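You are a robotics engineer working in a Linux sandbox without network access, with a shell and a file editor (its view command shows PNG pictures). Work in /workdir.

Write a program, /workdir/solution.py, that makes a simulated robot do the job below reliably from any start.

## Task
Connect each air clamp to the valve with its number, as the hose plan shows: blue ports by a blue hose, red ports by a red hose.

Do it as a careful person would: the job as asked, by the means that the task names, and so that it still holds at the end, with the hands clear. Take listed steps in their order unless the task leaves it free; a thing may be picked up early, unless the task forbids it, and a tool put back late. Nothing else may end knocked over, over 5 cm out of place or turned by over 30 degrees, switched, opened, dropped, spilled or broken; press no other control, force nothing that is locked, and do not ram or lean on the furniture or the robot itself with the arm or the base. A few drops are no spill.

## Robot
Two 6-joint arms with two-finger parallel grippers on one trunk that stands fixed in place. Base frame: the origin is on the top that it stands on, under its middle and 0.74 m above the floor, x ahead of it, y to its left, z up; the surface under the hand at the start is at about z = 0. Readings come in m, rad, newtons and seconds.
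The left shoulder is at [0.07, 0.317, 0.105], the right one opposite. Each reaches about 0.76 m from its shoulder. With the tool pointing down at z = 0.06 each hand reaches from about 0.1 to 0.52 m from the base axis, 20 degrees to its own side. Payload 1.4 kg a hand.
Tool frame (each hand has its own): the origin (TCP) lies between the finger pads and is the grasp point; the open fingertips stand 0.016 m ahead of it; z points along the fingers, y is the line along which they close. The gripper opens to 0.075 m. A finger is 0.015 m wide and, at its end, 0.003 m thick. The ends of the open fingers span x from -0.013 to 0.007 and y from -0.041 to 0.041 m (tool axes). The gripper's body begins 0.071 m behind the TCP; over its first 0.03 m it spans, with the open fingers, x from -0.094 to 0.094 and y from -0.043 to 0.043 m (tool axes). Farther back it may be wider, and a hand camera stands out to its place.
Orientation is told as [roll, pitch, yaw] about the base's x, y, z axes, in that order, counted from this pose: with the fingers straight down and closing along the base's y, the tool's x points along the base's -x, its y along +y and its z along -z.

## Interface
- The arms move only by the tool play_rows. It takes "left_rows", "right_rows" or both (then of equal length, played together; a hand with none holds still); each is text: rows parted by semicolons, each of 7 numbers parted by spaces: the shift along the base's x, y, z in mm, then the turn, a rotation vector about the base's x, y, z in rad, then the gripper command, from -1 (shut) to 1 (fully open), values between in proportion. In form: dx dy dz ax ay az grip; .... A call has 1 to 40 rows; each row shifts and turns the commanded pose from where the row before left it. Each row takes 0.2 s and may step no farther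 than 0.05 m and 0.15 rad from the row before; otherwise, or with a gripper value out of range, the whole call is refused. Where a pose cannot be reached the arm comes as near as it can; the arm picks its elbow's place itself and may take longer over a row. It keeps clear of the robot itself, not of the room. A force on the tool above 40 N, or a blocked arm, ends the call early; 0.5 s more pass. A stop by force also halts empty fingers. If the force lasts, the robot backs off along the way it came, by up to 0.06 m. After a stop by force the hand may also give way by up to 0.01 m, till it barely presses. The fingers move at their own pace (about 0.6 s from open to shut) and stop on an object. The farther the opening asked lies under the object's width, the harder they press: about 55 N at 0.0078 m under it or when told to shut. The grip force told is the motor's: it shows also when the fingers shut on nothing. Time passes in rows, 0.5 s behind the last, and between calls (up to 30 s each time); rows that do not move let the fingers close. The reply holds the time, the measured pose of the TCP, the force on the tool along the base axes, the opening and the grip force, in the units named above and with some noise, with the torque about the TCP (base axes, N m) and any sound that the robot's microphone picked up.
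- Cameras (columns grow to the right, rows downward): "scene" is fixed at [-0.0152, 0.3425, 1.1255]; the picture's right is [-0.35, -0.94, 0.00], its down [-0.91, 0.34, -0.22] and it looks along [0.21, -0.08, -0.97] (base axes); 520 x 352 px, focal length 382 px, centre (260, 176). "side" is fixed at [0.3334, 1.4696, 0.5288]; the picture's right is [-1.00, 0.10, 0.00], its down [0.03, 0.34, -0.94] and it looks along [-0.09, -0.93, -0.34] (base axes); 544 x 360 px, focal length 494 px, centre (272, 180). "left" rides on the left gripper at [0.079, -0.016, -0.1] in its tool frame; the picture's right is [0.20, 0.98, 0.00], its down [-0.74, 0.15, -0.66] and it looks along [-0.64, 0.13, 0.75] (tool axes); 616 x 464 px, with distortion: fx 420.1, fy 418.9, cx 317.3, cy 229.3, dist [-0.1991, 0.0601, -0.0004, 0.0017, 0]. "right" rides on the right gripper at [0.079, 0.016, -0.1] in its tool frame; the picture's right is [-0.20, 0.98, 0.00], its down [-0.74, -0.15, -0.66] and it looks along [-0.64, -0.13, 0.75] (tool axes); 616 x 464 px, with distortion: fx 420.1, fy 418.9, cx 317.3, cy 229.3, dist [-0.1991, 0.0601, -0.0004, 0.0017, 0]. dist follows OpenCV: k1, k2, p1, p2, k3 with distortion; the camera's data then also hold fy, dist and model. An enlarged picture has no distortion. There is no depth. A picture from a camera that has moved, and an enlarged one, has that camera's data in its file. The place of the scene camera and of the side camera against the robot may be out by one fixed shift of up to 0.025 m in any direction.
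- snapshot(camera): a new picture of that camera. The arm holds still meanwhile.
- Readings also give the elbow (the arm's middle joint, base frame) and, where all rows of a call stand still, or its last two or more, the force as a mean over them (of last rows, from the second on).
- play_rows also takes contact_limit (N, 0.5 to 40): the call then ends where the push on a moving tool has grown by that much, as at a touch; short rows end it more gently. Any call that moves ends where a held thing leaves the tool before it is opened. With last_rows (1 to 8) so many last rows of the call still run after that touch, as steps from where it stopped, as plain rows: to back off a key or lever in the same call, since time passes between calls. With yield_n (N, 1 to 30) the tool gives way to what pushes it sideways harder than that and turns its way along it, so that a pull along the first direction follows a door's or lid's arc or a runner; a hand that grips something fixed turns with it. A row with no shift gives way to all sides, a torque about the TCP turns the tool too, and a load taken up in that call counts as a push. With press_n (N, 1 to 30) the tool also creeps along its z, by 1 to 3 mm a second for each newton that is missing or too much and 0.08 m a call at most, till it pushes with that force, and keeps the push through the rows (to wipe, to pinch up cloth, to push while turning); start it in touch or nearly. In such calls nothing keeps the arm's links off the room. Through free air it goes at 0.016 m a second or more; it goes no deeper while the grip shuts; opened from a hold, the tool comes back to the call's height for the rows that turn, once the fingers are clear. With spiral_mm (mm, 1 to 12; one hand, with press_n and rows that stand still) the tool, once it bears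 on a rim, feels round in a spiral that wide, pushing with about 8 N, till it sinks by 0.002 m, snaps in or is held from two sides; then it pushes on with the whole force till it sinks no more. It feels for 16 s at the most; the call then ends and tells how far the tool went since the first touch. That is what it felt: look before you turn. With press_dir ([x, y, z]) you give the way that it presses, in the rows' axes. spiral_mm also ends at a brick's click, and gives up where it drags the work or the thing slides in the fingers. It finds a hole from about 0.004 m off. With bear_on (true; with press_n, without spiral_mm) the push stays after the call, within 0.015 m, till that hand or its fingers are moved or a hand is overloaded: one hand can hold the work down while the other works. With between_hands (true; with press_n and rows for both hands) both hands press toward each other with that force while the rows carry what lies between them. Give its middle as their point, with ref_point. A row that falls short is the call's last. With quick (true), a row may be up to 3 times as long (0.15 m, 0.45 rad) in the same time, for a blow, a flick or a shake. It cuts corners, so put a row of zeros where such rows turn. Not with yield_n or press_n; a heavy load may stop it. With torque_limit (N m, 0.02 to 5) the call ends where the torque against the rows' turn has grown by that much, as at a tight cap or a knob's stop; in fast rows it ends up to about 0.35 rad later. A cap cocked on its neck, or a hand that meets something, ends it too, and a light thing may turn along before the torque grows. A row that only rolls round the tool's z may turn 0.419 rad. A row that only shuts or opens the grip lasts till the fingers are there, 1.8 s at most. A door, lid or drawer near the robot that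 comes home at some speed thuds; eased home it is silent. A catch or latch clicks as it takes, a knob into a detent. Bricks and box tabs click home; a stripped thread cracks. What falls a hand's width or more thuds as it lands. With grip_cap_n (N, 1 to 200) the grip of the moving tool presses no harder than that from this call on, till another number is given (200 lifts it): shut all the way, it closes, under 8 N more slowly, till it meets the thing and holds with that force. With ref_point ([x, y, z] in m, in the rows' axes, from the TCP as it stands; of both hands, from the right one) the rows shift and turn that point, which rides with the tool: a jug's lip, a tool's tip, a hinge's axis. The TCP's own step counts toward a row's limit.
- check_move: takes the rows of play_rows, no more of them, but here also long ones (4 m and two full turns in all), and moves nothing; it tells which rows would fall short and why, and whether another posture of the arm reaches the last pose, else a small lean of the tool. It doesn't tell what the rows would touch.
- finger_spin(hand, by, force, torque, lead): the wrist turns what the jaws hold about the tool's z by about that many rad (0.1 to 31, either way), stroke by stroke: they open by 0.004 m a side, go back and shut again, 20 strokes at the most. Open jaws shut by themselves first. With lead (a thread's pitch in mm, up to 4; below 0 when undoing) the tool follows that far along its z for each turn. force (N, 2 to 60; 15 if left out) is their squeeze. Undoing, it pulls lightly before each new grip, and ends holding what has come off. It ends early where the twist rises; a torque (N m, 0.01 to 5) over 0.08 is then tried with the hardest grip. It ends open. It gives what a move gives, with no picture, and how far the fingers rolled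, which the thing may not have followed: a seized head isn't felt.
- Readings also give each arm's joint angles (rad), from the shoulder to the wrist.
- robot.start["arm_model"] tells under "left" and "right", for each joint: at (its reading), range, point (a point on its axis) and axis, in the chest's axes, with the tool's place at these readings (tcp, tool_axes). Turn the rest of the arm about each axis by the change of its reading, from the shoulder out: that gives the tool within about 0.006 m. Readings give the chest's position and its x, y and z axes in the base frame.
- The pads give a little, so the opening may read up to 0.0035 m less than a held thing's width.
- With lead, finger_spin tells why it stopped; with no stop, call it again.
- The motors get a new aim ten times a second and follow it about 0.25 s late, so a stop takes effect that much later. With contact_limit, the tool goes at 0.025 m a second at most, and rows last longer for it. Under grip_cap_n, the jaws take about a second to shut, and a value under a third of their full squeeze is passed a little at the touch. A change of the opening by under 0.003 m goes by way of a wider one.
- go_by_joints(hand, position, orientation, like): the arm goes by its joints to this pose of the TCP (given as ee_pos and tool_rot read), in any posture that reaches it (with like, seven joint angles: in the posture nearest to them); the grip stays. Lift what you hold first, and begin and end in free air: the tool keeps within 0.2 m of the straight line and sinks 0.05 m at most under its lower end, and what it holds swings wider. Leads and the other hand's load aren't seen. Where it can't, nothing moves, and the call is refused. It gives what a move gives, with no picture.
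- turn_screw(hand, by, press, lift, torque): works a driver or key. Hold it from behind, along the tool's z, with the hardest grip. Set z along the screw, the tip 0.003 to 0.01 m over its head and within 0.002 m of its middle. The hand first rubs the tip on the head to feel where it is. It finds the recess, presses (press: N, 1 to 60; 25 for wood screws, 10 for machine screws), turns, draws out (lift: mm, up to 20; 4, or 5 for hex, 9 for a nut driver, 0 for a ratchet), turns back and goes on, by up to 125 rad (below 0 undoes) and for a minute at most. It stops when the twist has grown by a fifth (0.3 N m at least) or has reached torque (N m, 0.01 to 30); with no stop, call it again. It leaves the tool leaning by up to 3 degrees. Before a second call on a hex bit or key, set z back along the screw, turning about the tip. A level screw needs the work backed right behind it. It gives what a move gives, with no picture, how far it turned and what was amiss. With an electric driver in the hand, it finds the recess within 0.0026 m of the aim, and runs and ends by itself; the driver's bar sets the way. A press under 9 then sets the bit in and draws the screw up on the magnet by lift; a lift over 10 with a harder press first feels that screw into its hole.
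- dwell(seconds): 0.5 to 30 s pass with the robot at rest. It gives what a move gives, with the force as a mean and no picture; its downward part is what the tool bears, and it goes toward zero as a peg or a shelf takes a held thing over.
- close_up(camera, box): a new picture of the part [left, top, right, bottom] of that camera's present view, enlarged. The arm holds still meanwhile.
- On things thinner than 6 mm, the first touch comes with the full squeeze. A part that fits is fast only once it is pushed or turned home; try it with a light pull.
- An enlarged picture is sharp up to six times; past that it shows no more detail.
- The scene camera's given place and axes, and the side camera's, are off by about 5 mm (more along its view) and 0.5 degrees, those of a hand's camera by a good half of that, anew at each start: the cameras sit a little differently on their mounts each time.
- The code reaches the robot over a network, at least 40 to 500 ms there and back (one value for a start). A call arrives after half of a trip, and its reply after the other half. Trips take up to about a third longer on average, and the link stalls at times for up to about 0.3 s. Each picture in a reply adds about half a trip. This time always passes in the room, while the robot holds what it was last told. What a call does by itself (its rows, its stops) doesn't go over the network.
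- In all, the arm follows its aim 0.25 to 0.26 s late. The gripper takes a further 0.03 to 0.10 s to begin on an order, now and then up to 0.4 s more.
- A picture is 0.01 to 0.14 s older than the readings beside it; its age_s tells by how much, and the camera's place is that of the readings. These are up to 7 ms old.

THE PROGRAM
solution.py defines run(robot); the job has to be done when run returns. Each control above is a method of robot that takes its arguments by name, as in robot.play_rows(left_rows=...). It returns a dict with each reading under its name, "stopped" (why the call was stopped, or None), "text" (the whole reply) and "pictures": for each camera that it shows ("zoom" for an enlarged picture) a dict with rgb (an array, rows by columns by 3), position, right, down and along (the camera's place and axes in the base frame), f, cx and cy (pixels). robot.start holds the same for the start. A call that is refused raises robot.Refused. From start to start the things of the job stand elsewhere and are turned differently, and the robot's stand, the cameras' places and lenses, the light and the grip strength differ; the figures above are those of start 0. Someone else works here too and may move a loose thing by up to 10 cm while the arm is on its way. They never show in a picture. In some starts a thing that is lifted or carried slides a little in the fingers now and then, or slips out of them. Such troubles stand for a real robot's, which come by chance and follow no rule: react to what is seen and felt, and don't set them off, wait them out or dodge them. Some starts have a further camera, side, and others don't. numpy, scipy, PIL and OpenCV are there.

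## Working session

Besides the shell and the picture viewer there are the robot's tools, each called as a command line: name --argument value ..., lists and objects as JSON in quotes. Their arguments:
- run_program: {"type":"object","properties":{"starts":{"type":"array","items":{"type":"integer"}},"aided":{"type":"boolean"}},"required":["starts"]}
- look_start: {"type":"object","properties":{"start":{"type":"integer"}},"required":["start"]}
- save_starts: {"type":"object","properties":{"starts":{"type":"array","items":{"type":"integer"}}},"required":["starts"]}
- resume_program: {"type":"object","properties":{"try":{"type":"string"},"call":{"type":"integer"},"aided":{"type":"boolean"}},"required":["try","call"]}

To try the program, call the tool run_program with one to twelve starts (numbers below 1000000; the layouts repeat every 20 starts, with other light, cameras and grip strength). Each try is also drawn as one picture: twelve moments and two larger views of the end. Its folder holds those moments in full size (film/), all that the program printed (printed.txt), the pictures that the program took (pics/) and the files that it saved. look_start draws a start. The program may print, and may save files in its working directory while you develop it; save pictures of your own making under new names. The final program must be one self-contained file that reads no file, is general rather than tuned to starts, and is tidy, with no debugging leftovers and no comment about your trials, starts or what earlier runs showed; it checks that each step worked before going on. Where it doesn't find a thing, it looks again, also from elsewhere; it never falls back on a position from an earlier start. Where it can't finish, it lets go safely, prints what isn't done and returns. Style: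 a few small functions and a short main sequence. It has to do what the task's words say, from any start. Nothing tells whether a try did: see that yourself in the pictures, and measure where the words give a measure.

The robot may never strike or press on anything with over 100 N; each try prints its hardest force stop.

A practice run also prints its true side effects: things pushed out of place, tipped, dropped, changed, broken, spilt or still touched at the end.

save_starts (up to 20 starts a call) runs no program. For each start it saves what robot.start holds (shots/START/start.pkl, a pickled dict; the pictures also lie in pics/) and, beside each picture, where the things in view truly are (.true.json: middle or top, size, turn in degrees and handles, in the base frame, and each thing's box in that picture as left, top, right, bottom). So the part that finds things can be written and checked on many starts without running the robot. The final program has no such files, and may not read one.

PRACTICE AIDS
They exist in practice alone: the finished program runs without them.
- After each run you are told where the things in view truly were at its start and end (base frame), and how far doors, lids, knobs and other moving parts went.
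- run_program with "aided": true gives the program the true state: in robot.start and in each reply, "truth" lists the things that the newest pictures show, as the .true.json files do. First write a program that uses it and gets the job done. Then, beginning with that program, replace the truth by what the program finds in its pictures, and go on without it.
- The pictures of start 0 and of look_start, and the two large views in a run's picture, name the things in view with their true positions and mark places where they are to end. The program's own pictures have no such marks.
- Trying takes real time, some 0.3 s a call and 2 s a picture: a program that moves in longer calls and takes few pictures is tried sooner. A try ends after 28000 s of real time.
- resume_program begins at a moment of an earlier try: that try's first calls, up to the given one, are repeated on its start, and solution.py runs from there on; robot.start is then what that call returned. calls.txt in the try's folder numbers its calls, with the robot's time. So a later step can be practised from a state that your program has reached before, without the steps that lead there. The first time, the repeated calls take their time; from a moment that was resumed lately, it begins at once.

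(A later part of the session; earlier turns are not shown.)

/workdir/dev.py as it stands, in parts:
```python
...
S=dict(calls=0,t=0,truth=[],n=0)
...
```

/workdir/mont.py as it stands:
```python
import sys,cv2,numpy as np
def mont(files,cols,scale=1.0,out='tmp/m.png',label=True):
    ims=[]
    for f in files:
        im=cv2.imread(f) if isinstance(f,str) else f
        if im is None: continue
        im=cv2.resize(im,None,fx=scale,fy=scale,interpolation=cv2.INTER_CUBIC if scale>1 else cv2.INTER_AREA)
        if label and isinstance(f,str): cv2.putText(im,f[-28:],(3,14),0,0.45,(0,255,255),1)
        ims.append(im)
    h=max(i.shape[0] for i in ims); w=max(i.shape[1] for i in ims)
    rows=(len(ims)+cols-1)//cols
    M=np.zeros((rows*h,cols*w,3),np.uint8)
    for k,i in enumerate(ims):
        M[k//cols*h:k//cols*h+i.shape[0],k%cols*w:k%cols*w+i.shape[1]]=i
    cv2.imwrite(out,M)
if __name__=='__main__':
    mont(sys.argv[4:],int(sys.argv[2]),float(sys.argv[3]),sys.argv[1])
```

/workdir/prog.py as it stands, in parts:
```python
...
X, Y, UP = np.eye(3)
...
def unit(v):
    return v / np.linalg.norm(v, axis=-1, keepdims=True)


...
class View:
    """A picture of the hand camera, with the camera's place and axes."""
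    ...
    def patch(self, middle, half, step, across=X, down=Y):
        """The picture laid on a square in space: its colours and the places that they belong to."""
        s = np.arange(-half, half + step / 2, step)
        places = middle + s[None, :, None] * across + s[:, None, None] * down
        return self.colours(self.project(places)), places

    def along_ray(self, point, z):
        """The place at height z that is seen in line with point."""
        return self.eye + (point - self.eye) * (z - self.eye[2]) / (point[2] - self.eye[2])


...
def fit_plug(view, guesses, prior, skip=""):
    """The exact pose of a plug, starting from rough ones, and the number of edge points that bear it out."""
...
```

```bash
cd /workdir; awk '$1>=12' runs/015_start0/log.txt | cut -c1-330 | head -75; python3 mont.py tmp/a.png 5 0.6 $(ls runs/015_start0/dbg/*.jpg | head -25)
```

```text
  12   24.0 errors [-0.   -0.4   0.98 -2.14  0.77 -1.55 -0.04 -0.43 -0.25] [  4.1  -0.6   0.1 360.3 251.2  -3.8  -1.9] rms 1.01 [14, 6, 7, 8, 8, 7]
  12   24.0 gain [1.03 1.   1.  ] [40.2 39.2 36.1]
  13   28.9    . 12 p [-169.1  222.7  200.9] h105 b30 F [0.2, 0.2, 0.4] w74.9 g0   
  15   31.2    . 6 p [-20.2 226.4 198.9] h90 b30 F [-1.7, -0.6, -1.6] w74.9 g0   
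  17   33.5    . 6 p [119.3 198.2 191.8] h75 b40 F [-2.9, 0.5, -0.4] w74.9 g0   
  18   33.5 survey [('red', [-20.0, 252.0], -87), ('blue', [69.0, 242.0], -87), ('blue', [31.0, 245.0], -92), ('red', [-61.0, 261.0], -106), ('red', [120.0, 304.0], -100), ('red', [159.0, 295.0], -97)]
  18   33.5 ===== clamp 2 red
  19   40.4    . 28 p [-59.6 268.1  59.5] h254 b20 F [-0.8, -0.3, 0.6] w40.0 g0   
  20   40.4 lying [-63.5 256.4  15.7] [-0.26 -0.96 -0.09] 63.89 TRUE [0.293, 0.501, 0.007] yaw 165.0 tilt 90 | true-sleeve [-4.34 -6.72 -4.91] axis [-0.26 -0.96 -0.09]
  21   42.1    . 2 p [-60.9 265.6  32.6] h255 b20 F [0.5, 0.4, 0.5] w25.3 g0   
  22   43.6    . 1 p [-61.4 264.7  20.3] h255 b20 F [-2.4, -0.9, -0.6] w25.3 g0 {'contact_limit': 6} stopped in row 1 (left hand): the force on the tool changed by as much as was asked; the commanded pose now lies on the row's line, as far along as the tool got stopped in row 1 (left hand): the force on the tool changed by as mu
  22   43.6 touch [ 0.57 -0.55  3.82]
  23   45.1    . 1 p [-61.  265.7  20.9] h255 b20 F [-1.2, -0.9, 0.1] w14.1 g22 {'grip_cap_n': 25}  
  24   46.4    . 3 p [-61.3 265.8  59.2] h255 b20 F [-0.1, 0.2, -1.7] w14.1 g22   
  25   46.4 held [ 9.13 -0.22  8.08] phi 65.35 out 0.37 support 41.43 TRUE [0.293, 0.5, 0.045] yaw 166.0 tilt 91 | true-sleeve [-3.8  -6.09 -5.97] axis [-0.26 -0.96 -0.08]
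  26   49.1    . 8 p [-91.3 215.3  71.7] h270 b-20 F [-1.3, -0.9, 0.8] w14.1 g22   
  27   50.4    . 1 p [-91.5 215.7  71.2] h270 b-20 F [0.1, -1.3, 0.5] w14.6 g17 {'grip_cap_n': 15}  
  28   52.9    . 9 p [-88.6 197.1  72.4] h271 b-27 F [-0.7, 9.3, 1.8] w14.6 g17   
  28   52.9 pivot [-88.6 200.   61.7]
  29   54.2    . 3 p [-89.6 214.7  68.2] h270 b-21 F [-1.2, -0.6, -1.1] w14.0 g55 {'grip_cap_n': 200}  
  31   54.2 held [ 6.6  0.2 11.2] phi 62.96 out 0.29 support 36.70 TRUE [0.267, 0.459, 0.048] yaw 132.0 tilt 48 | true-sleeve [-3.94 -4.88 -3.61] axis [-0.   -0.67 -0.74]
  32   58.3    . 11 p [-92.8 152.9  97.5] h240 b-62 F [-0.1, -0.5, 0.4] w14.0 g55   
  33   58.3 ring ('clamp', 2, 'red') [[-4.2, -4.5, 0.0, np.float32(0.89)]]
  34   59.4    . 1 p [-97.7 149.6  89.1] h239 b-63 F [0.3, 0.1, 0.1] w14.0 g55   
  35   60.3    . 1 p [-97.6 149.4  86.6] h240 b-63 F [-0.7, -0.2, 1.5] w14.0 g55   
  35   60.3 above [-0.16 -0.28  2.12]
  36   60.3 above TRUE [0.263, 0.407, 0.069] yaw 90.0 tilt 6 | true-sleeve [-3.3   0.01 -2.84] axis [-0.01  0.01 -1.  ]
  37   64.2    . 2 p [-97.7 153.2  69.2] h242 b-66 F [0.7, 0.1, 3.8] w14.0 g55 {'press_n': 30, 'spiral_mm': 5, 'press_dir': [-0.011467797769672475, -0.016345319244046672, -0.999800640204398]} stopped in row 2 (left hand): the force on the tool passed its limit at 43 N (the readings are from after the stop); the commanded pose is
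  37   64.2 pressed [ -0.2   3.5 -15.2]
  37   64.2 pushed [ -0.2   3.5 -15.2]
  38   65.1    . 1 p [-97.2 152.2  72.5] h242 b-66 F [7.5, 9.7, -11.0] w14.0 g55   stops so far: 1, the hardest at 43 N
  39   67.0    . 1 p [-97.5 152.6  72. ] h242 b-66 F [1.1, 0.4, 0.0] w26.2 g0   stops so far: 1, the hardest at 43 N
  40   67.0 in TRUE [0.265, 0.411, 0.055] yaw 92.0 tilt 2 | true-sleeve [-1.7   0.32 -2.65] axis [ 0.04  0.04 -1.  ]
  41   68.7    . 3 p [-117.5  119.9   89.5] h241 b-65 F [-0.3, 1.8, -1.1] w26.2 g0   stops so far: 1, the hardest at 43 N
  44   74.7    . 24 p [-188.4  263.   201.6] h15 b29 F [0.6, -0.5, 0.4] w74.7 g0   stops so far: 1, the hardest at 43 N
  46   77.3    . 8 p [-36.6 231.7 198.4] h330 b29 F [-1.0, -1.5, -0.6] w74.7 g0   stops so far: 1, the hardest at 43 N
  48   79.7    . 6 p [106.4 240.  197.8] h314 b29 F [-1.6, -1.5, -2.1] w74.7 g0   stops so far: 1, the hardest at 43 N
  49   79.7 survey [('blue', [71.0, 241.0], -88), ('blue', [33.0, 244.0], -93), ('red', [-8.0, 224.0], -30), ('red', [160.0, 294.0], -94), ('red', [121.0, 304.0], -104)]
  49   79.7 ===== valve 2 red
  50   82.5    . 8 p [-13.5 228.7  59.2] h330 b20 F [-0.3, 1.0, 1.5] w39.4 g0   stops so far: 1, the hardest at 43 N
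  51   82.5 lying [ -7.8 222.4  16.9] [ 0.85 -0.53  0.01] 55.00 TRUE [0.351, 0.468, 0.007] yaw -122.0 tilt 90 | true-sleeve [-2.   -5.59 -6.12] axis [ 0.85 -0.53  0.01]
  52   84.1    . 2 p [-14.9 226.4  30.1] h328 b20 F [0.4, 0.3, 0.2] w24.6 g0   stops so far: 1, the hardest at 43 N
  53   85.6    . 1 p [-15.2 224.4  20.3] h328 b20 F [-0.7, -0.1, -0.3] w24.6 g0 {'contact_limit': 6} stopped in row 1 (left hand): the force on the tool changed by as much as was asked; the commanded pose now lies on the row's line, as far along as the tool got stops so far: 1, the hardest at 43 N | stopped in row 1 (left hand):
  53   85.6 touch [ 1.18 -1.79  3.79]
  54   87.4    . 1 p [-14.3 226.   20.3] h328 b20 F [-0.4, -0.9, -0.4] w14.8 g21 {'grip_cap_n': 25}  stops so far: 1, the hardest at 43 N
  55   88.7    . 3 p [-16.1 225.4  59.6] h328 b20 F [-0.6, 0.1, -1.3] w14.8 g22   stops so far: 1, the hardest at 43 N
  56   88.7 held [ 5.26 -0.56  7.48] phi 71.09 out -0.58 support 36.36 TRUE [0.35, 0.467, 0.046] yaw -121.0 tilt 90 | true-sleeve [-1.32 -6.14 -4.53] axis [ 0.86 -0.52  0.02]
  57   92.6    . 13 p [-92.1 214.   67.2] h270 b-20 F [-0.9, -0.3, 1.3] w14.8 g21   stops so far: 1, the hardest at 43 N
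  58   93.9    . 1 p [-91.6 213.5  66.3] h270 b-20 F [-0.2, 0.0, -0.7] w14.8 g17 {'grip_cap_n': 15}  stops so far: 1, the hardest at 43 N
  59   96.4    . 9 p [-89.5 195.6  67.7] h270 b-26 F [0.6, 6.9, 1.3] w14.8 g16   stops so far: 1, the hardest at 43 N
  59   96.4 pivot [-89.5 198.4  57. ]
  60   97.7    . 3 p [-92.3 214.7  63.3] h270 b-21 F [-0.7, 0.6, 0.1] w13.9 g54 {'grip_cap_n': 200}  stops so far: 1, the hardest at 43 N
  62   97.7 held [ 4.43 -0.21  8.55] phi 67.20 out -0.07 support 32.88 TRUE [0.265, 0.461, 0.046] yaw 179.0 tilt 48 | true-sleeve [-3.6  -3.92 -3.98] axis [-0.   -0.73 -0.69]
  63  103.1    . 16 p [136.5  33.5  96.3] h180 b-67 F [-0.8, -0.6, 1.4] w13.9 g55   stops so far: 1, the hardest at 43 N
  64  103.1 ring ('valve', 2, 'red') [[8.3, 4.4, 0.0, np.float32(0.49)], [3.3, 3.5, 0.0, np.float32(0.38)]]
  65  104.2    . 1 p [146.4  37.6  84.3] h180 b-67 F [-0.7, -0.5, 1.4] w13.9 g55   stops so far: 1, the hardest at 43 N
  66  105.1    . 1 p [148.   36.   82.7] h180 b-67 F [-1.8, 0.2, 0.6] w13.9 g55   stops so far: 1, the hardest at 43 N
  66  105.1 above [ 1.24 -0.61  1.77]
  67  105.1 above TRUE [0.516, 0.284, 0.068] yaw 87.0 tilt 2 | true-sleeve [ 1.44 -2.69 -3.49] axis [ 0. -0. -1.]
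  68  113.0    . 2 p [135.6  38.9  84.1] h178 b-68 F [1.8, -0.6, -1.0] w13.9 g55 {'press_n': 30, 'spiral_mm': 5, 'press_dir': [-0.02510798246066175, -0.030169630021630846, -0.9992293944040641]}  the left tool went since the first touch: [-0.0127, 0.0009, 0.001] | stops so far: 1, the hardest at 43 N
  68  113.0 pressed [-11.2   2.3   3.2]
  69  113.9    . 1 p [135.4  39.5  83.1] h178 b-68 F [-3.7, 0.1, 10.5] w13.9 g55   stops so far: 1, the hardest at 43 N
  70  114.8    . 1 p [135.1  39.5  82.7] h178 b-68 F [-5.2, 0.6, 19.6] w13.9 g55   stops so far: 1, the hardest at 43 N
  71  115.6    . 1 p [134.4  38.8  79.7] h178 b-68 F [-10.6, 2.0, 28.9] w13.9 g55   stops so far: 1, the hardest at 43 N
  72  116.8    . 1 p [134.8  38.   83.3] h177 b-68 F [-7.5, 0.8, 14.9] w13.9 g55  stopped in row 1 (left hand): the force on the tool passed its limit at 43 N (the readings are from after the stop); the commanded pose is now the measured one stops so far: 2, the hardest at 43 N | stopped in row 1 (left hand): the force on the to
  73  117.7    . 1 p [134.8  38.1  82. ] h177 b-68 F [-9.8, 1.5, 27.6] w13.9 g55   stops so far: 2, the hardest at 43 N
  73  117.7 pushed [-12.    1.5   1.1]
  74  118.6    . 1 p [134.7  38.   83.4] h177 b-68 F [-5.1, 0.2, 15.1] w13.9 g55   stops so far: 2, the hardest at 43 N
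  75  120.7    . 1 p [135.1  38.4  84.8] h177 b-68 F [0.8, 0.3, -0.6] w26.0 g0   stops so far: 2, the hardest at 43 N
  76  120.7 in TRUE [0.528, 0.295, 0.022] yaw 172.0 tilt 51 | true-sleeve [ 26.3   6.2 -51.7] axis [ 0.02 -0.01 -1.  ]
  77  122.2    . 3 p [98.9 37.4 94.9] h177 b-68 F [1.8, 0.3, -0.2] w26.0 g0   stops so far: 2, the hardest at 43 N
  80  128.9    . 28 p [-185.7  216.   195.8] h359 b29 F [0.8, -0.5, -1.9] w74.9 g0   stops so far: 2, the hardest at 43 N
  82  131.4    . 7 p [-38.5 230.3 200. ] h330 b29 F [-0.2, -0.5, -1.2] w74.9 g0   stops so far: 2, the hardest at 43 N
  84  133.9    . 7 p [110.3 242.9 199.5] h315 b29 F [-1.3, -2.4, -0.7] w74.9 g0   stops so far: 2, the hardest at 43 N
  85  133.9 survey [('blue', [71.0, 244.0], -88), ('blue', [32.0, 247.0], -93), ('red', [160.0, 294.0], -100), ('red', [121.0, 304.0], -106)]
```

View /workdir/tmp/a.png

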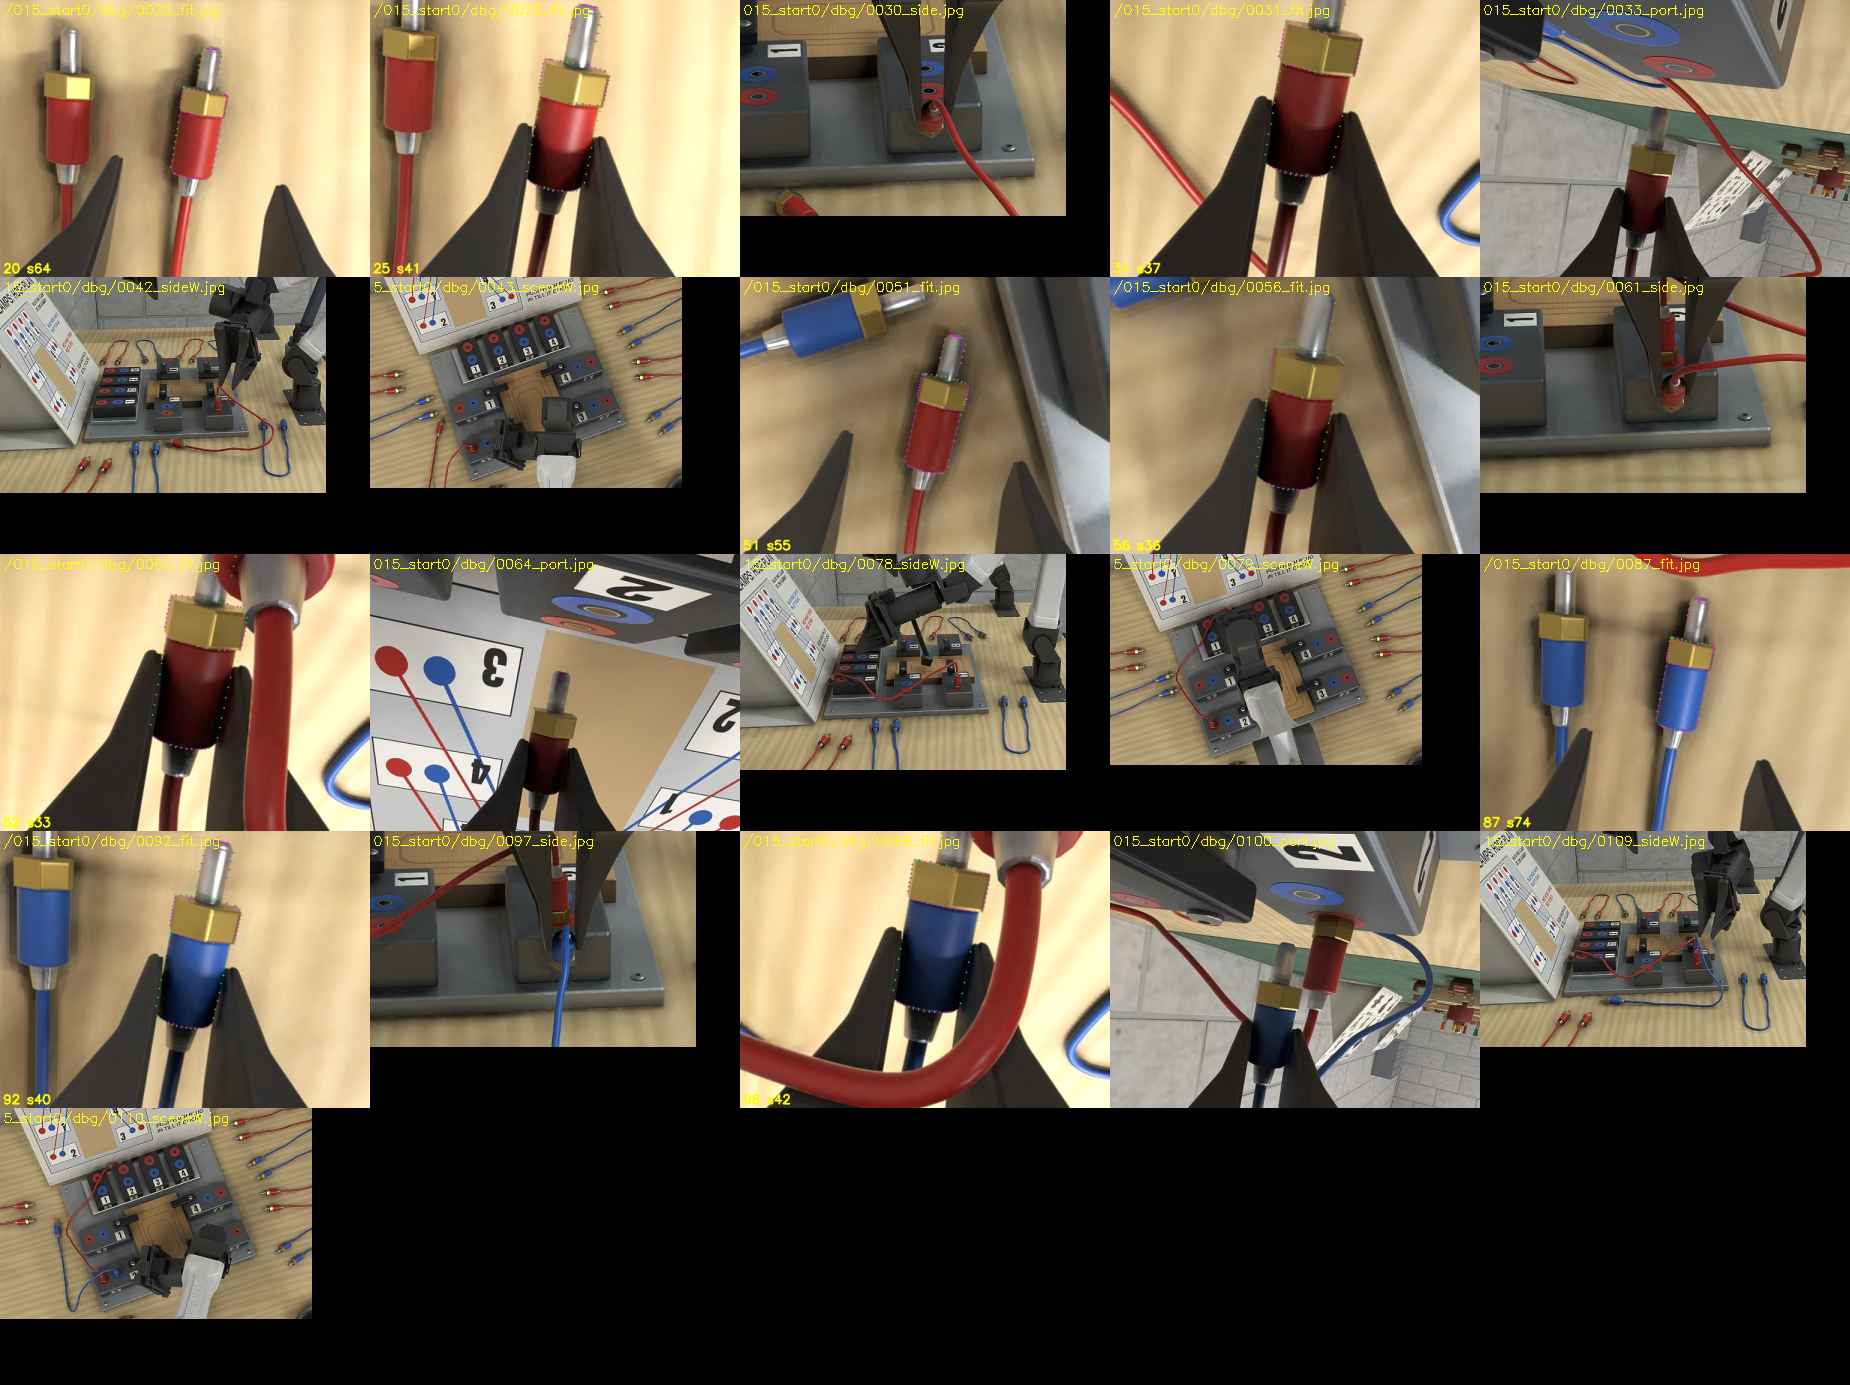

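```bash
cd /workdir; python3 - <<'EOF'
import pickle,glob,json
print(json.load(open('shots/0/pics/000_left.true.json')).__repr__()[:900])
for f in sorted(glob.glob('runs/015_start0/dbg/*port.pkl'))[:1]:
    d=pickle.load(open(f,'rb')); print(d[4])
EOF
grep -h "TRUE\|touch \|ring \|heard" runs/015_start8/log.txt | sed 's/.*| heard/heard/' | cut -c1-200;  awk '$1>=86' runs/015_start0/log.txt | grep -h "TRUE\|touch \|ring \|heard\|pressed" | cut -c1-200
```

```text
{'time_s': 0.0, 'things': [{'name': 'blue clamp hose', 'centre': [0.164, 0.512, 0.003], 'corners': [[0.171, 0.419, 0.007], [0.188, 0.587, 0.002], [0.161, 0.594, 0.002], [0.132, 0.425, 0.007]], 'top_z': 0.007, 'box': [89, -15, 400, 143]}, {'name': 'blue hose plug', 'centre': [0.128, 0.403, 0.007], 'size': [0.015, 0.013, 0.047], 'yaw': 172.0, 'tilt': 90, 'foot_top_z': [-0.003, 0.017], 'box': [27, -21, 105, 16]}, {'name': 'blue hose plug', 'centre': [0.168, 0.398, 0.007], 'size': [0.015, 0.013, 0.047], 'yaw': 172.0, 'tilt': 90, 'foot_top_z': [-0.003, 0.017], 'box': [15, 37, 101, 84]}, {'name': 'red clamp hose', 'centre': [0.336, 0.607, 0.003], 'corners': [[0.337, 0.514, 0.007], [0.366, 0.677, 0.002], [0.339, 0.687, 0.002], [0.298, 0.522, 0.007]], 'top_z': 0.007, 'box': [238, 249, 410, 320]}, {'name': 'red hose plug', 'centre': [0.293, 0.501, 0.007], 'size': [0.015, 0.013, 0.047], 'yaw': 165
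[{'name': 'blue clamp hose', 'centre': [0.164, 0.512, 0.003], 'corners': [[0.171, 0.419, 0.007], [0.188, 0.587, 0.002], [0.161, 0.594, 0.002], [0.132, 0.425, 0.007]], 'top_z': 0.007}, {'name': 'blue hose plug', 'centre': [0.128, 0.403, 0.007], 'size': [0.015, 0.013, 0.047], 'yaw': 172.0, 'tilt': 90, 'foot_top_z': [-0.003, 0.017]}, {'name': 'blue hose plug', 'centre': [0.168, 0.398, 0.007], 'size': [0.015, 0.013, 0.047], 'yaw': 172.0, 'tilt': 90, 'foot_top_z': [-0.003, 0.017]}, {'name': 'red clamp hose', 'centre': [0.26, 0.507, 0.093], 'corners': [[0.27, 0.411, 0.102], [0.335, 0.485, 0.018], [0.225, 0.566, 0.101], [0.208, 0.545, 0.119]], 'top_z': 0.135}, {'name': 'red hose plug', 'centre': [0.268, 0.409, 0.08], 'size': [0.015, 0.013, 0.047], 'yaw': 90.0, 'tilt': 7, 'foot_top_z': [0.056, 0.105]}, {'name': 'red hose plug', 'centre': [0.349, 0.47, 0.01], 'size': [0.015, 0.013, 0.047], 'yaw': -140.0, 'tilt': 70, 'foot_top_z': [-0.005, 0.026]}, {'name': 'blue clamp hose', 'centre': [0.402, 0.596, 0.003], 'corners': [[0.387, 0.506, 0.007], [0.423, 0.504, 0.007], [0.41, 0.676, 0.002], [0.381, 0.673, 0.002]], 'top_z': 0.007}, {'name': 'blue hose plug', 'centre': [0.386, 0.484, 0.007], 'size': [0.015, 0.013, 0.047], 'yaw': 178.0, 'tilt': 90, 'foot_top_z': [-0.003, 0.017]}, {'name': 'blue hose plug', 'centre': [0.424, 0.482, 0.007], 'size': [0.015, 0.013, 0.047], 'yaw': -177.0, 'tilt': 90, 'foot_top_z': [-0.003, 0.017]}, {'name': 'red clamp hose', 'centre': [0.52, 0.646, 0.003], 'corners': [[0.516, 0.553, 0.007], [0.553, 0.714, 0.002], [0.527, 0.725, 0.002], [0.478, 0.563, 0.007]], 'top_z': 0.007}, {'name': 'red hose plug', 'centre': [0.472, 0.542, 0.007], 'size': [0.015, 0.013, 0.047], 'yaw': 165.0, 'tilt': 90, 'foot_top_z': [-0.003, 0.017]}, {'name': 'red hose plug', 'centre': [0.511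, 0.532, 0.007], 'size': [0.015, 0.013, 0.047], 'yaw': 165.0, 'tilt': 90, 'foot_top_z': [-0.003, 0.017]}, {'name': 'blue clamp hose', 'centre': [0.209, -0.124, 0.003], 'corners': [[0.214, -0.2, 0.002], [0.245, -0.191, 0.002], [0.206, -0.028, 0.007], [0.168, -0.042, 0.007]], 'top_z': 0.007}, {'name': 'blue hose plug', 'centre': [0.162, -0.021, 0.007], 'size': [0.015, 0.013, 0.047], 'yaw': 16.0, 'tilt': 90, 'foot_top_z': [-0.003, 0.017]}, {'name': 'blue hose plug', 'centre': [0.2, -0.008, 0.007], 'size': [0.015, 0.013, 0.047], 'yaw': 15.0, 'tilt': 90, 'foot_top_z': [-0.003, 0.017]}, {'name': 'red clamp hose', 'centre': [0.294, -0.137, 0.003], 'corners': [[0.293, -0.219, 0.002], [0.332, -0.052, 0.007], [0.293, -0.043, 0.007], [0.266, -0.211, 0.002]], 'top_z': 0.007}]
  20   40.5 lying [-58.2 271.4  17.5] [ 0.13 -0.99 -0.07] 61.50 TRUE [0.3, 0.516, 0.007] yaw -174.0 tilt 89 | true-sleeve [ 5.6  -6.64 -6.42] axis [ 0.13 -0.99 -0.07]
  22   43.3 touch [0.22 0.15 6.57]
  25   46.0 held [ 7.48 -0.13  8.38] phi 66.86 out -0.10 support 39.14 TRUE [0.3, 0.516, 0.044] yaw -174.0 tilt 89 | true-sleeve [ 6.2  -6.15 -6.36] axis [ 0.14 -0.99 -0.05]
  31   53.1 held [ 6.7  -0.01  9.71] phi 62.45 out -0.09 support 37.98 TRUE [0.267, 0.459, 0.048] yaw 130.0 tilt 44 | true-sleeve [ 4.53 -3.41 -4.89] axis [ 0.01 -0.67 -0.75]
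  33   57.0 ring ('clamp', 2, 'red') [[-1.9, 0.7, 0.0, np.float32(0.92)]]
  36   58.9 above TRUE [0.266, 0.413, 0.069] yaw 90.0 tilt 2 | true-sleeve [ 4.55  1.26 -2.96] axis [-0.  0. -1.]
  45   82.4 in TRUE [0.287, 0.387, 0.051] yaw 160.0 tilt 90 | true-sleeve [ 18.  -21.1 -17.1] axis [ 0.07  0.08 -0.99]
  87  137.3 lying [ 29.1 240.2  15.4] [-0.05 -1.   -0.07] 73.79 TRUE [0.386, 0.484, 0.007] yaw 178.0 tilt 90 | true-sleeve [-3.85 -7.34 -4.64] axis [-0.05 -1.   -0.07]
  89  140.7 touch [ 0.8  -1.32  4.93]
  92  143.5 held [ 7.85 -0.44  8.08] phi 70.39 out 0.60 support 40.00 TRUE [0.386, 0.484, 0.036] yaw 176.0 tilt 90 | true-sleeve [-4.8  -5.47 -5.8 ] axis [-0.06 -1.    0.01]
  98  151.1 held [ 6.44 -0.17  9.84] phi 62.34 out 0.35 support 41.73 TRUE [0.266, 0.46, 0.047] yaw 130.0 tilt 44 | true-sleeve [-3.58 -3.76 -4.68] axis [ 0.   -0.66 -0.75]
 100  155.1 ring ('clamp', 2, 'blue') [[-4.2, -5.5, 0.0, np.float32(0.88)]]
 103  157.2 above TRUE [0.265, 0.375, 0.071] yaw 90.0 tilt 2 | true-sleeve [-2.28  1.57 -1.98] axis [-0.  0. -1.]
 104  162.3    . 2 p [-98.7 119.1  68.4] h241 b-66 F [0.4, 3.2, 4.7] w13.9 g56 {'press_n': 30, 'spiral_mm': 5, 'press_dir': [-0.003549651019687017, -0.01520335760012419, -0.9998781215204791]} stopped 
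 104  162.3 pressed [ -1.6   2.3 -15.4]
 107  165.1 in TRUE [0.265, 0.377, 0.055] yaw 91.0 tilt 1 | true-sleeve [-0.85  1.7  -0.99] axis [ 0.03  0.05 -1.  ]
```

```bash
cd /workdir; cat > t5.py <<'EOF'
from prog import *
import pickle,glob,dev
from mont import mont
ims=[]
for f,zt in (('runs/015_start0/dbg/0020_lying.pkl',3.8),('runs/015_start0/dbg/0087_lying.pkl',3.8),('runs/015_start8/dbg/0020_lying.pkl',4.5)):
    p,eye,axes,g,truth,e=pickle.load(open(f,'rb')); v=View(p,eye,axes); print({k:p[k] for k in('f','cx','cy')},p['rgb'].shape,eye,e[14])
    dev.S['offline']=1
    pl,s=fit_plug(v,[g],lambda c,a:np.r_[(c-g.centre)/0.01,a[2]/0.01])
    c=v.along_ray(pl.centre,0.0068+zt/1000); a=unit(pl.axis*[1,1,0])
    rgb,_=v.patch(c+0.005*a,0.03,0.0001,np.cross(UP,a),-a); im=rgb.clip(0,255).astype(np.uint8)[:,:,::-1].copy()
    for t in range(0,601,50): im[t,::4]=0; im[::4,t]=0
    ims.append(im)
mont(ims,3,1,'tmp/a.png')
EOF
python3 t5.py
```

```text
{'f': 889.8, 'cx': 330.7, 'cy': 403.6} (462, 616, 3) [-0.06  0.22  0.18] -0.0037904757167280664
{'f': 960.0, 'cx': 322.2, 'cy': 446.3} (462, 616, 3) [0.04 0.21 0.2 ] -0.0037904757167280664
{'f': 857.5, 'cx': 325.5, 'cy': 422.5} (462, 616, 3) [-0.04  0.25  0.17] -0.004050918116689173
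```

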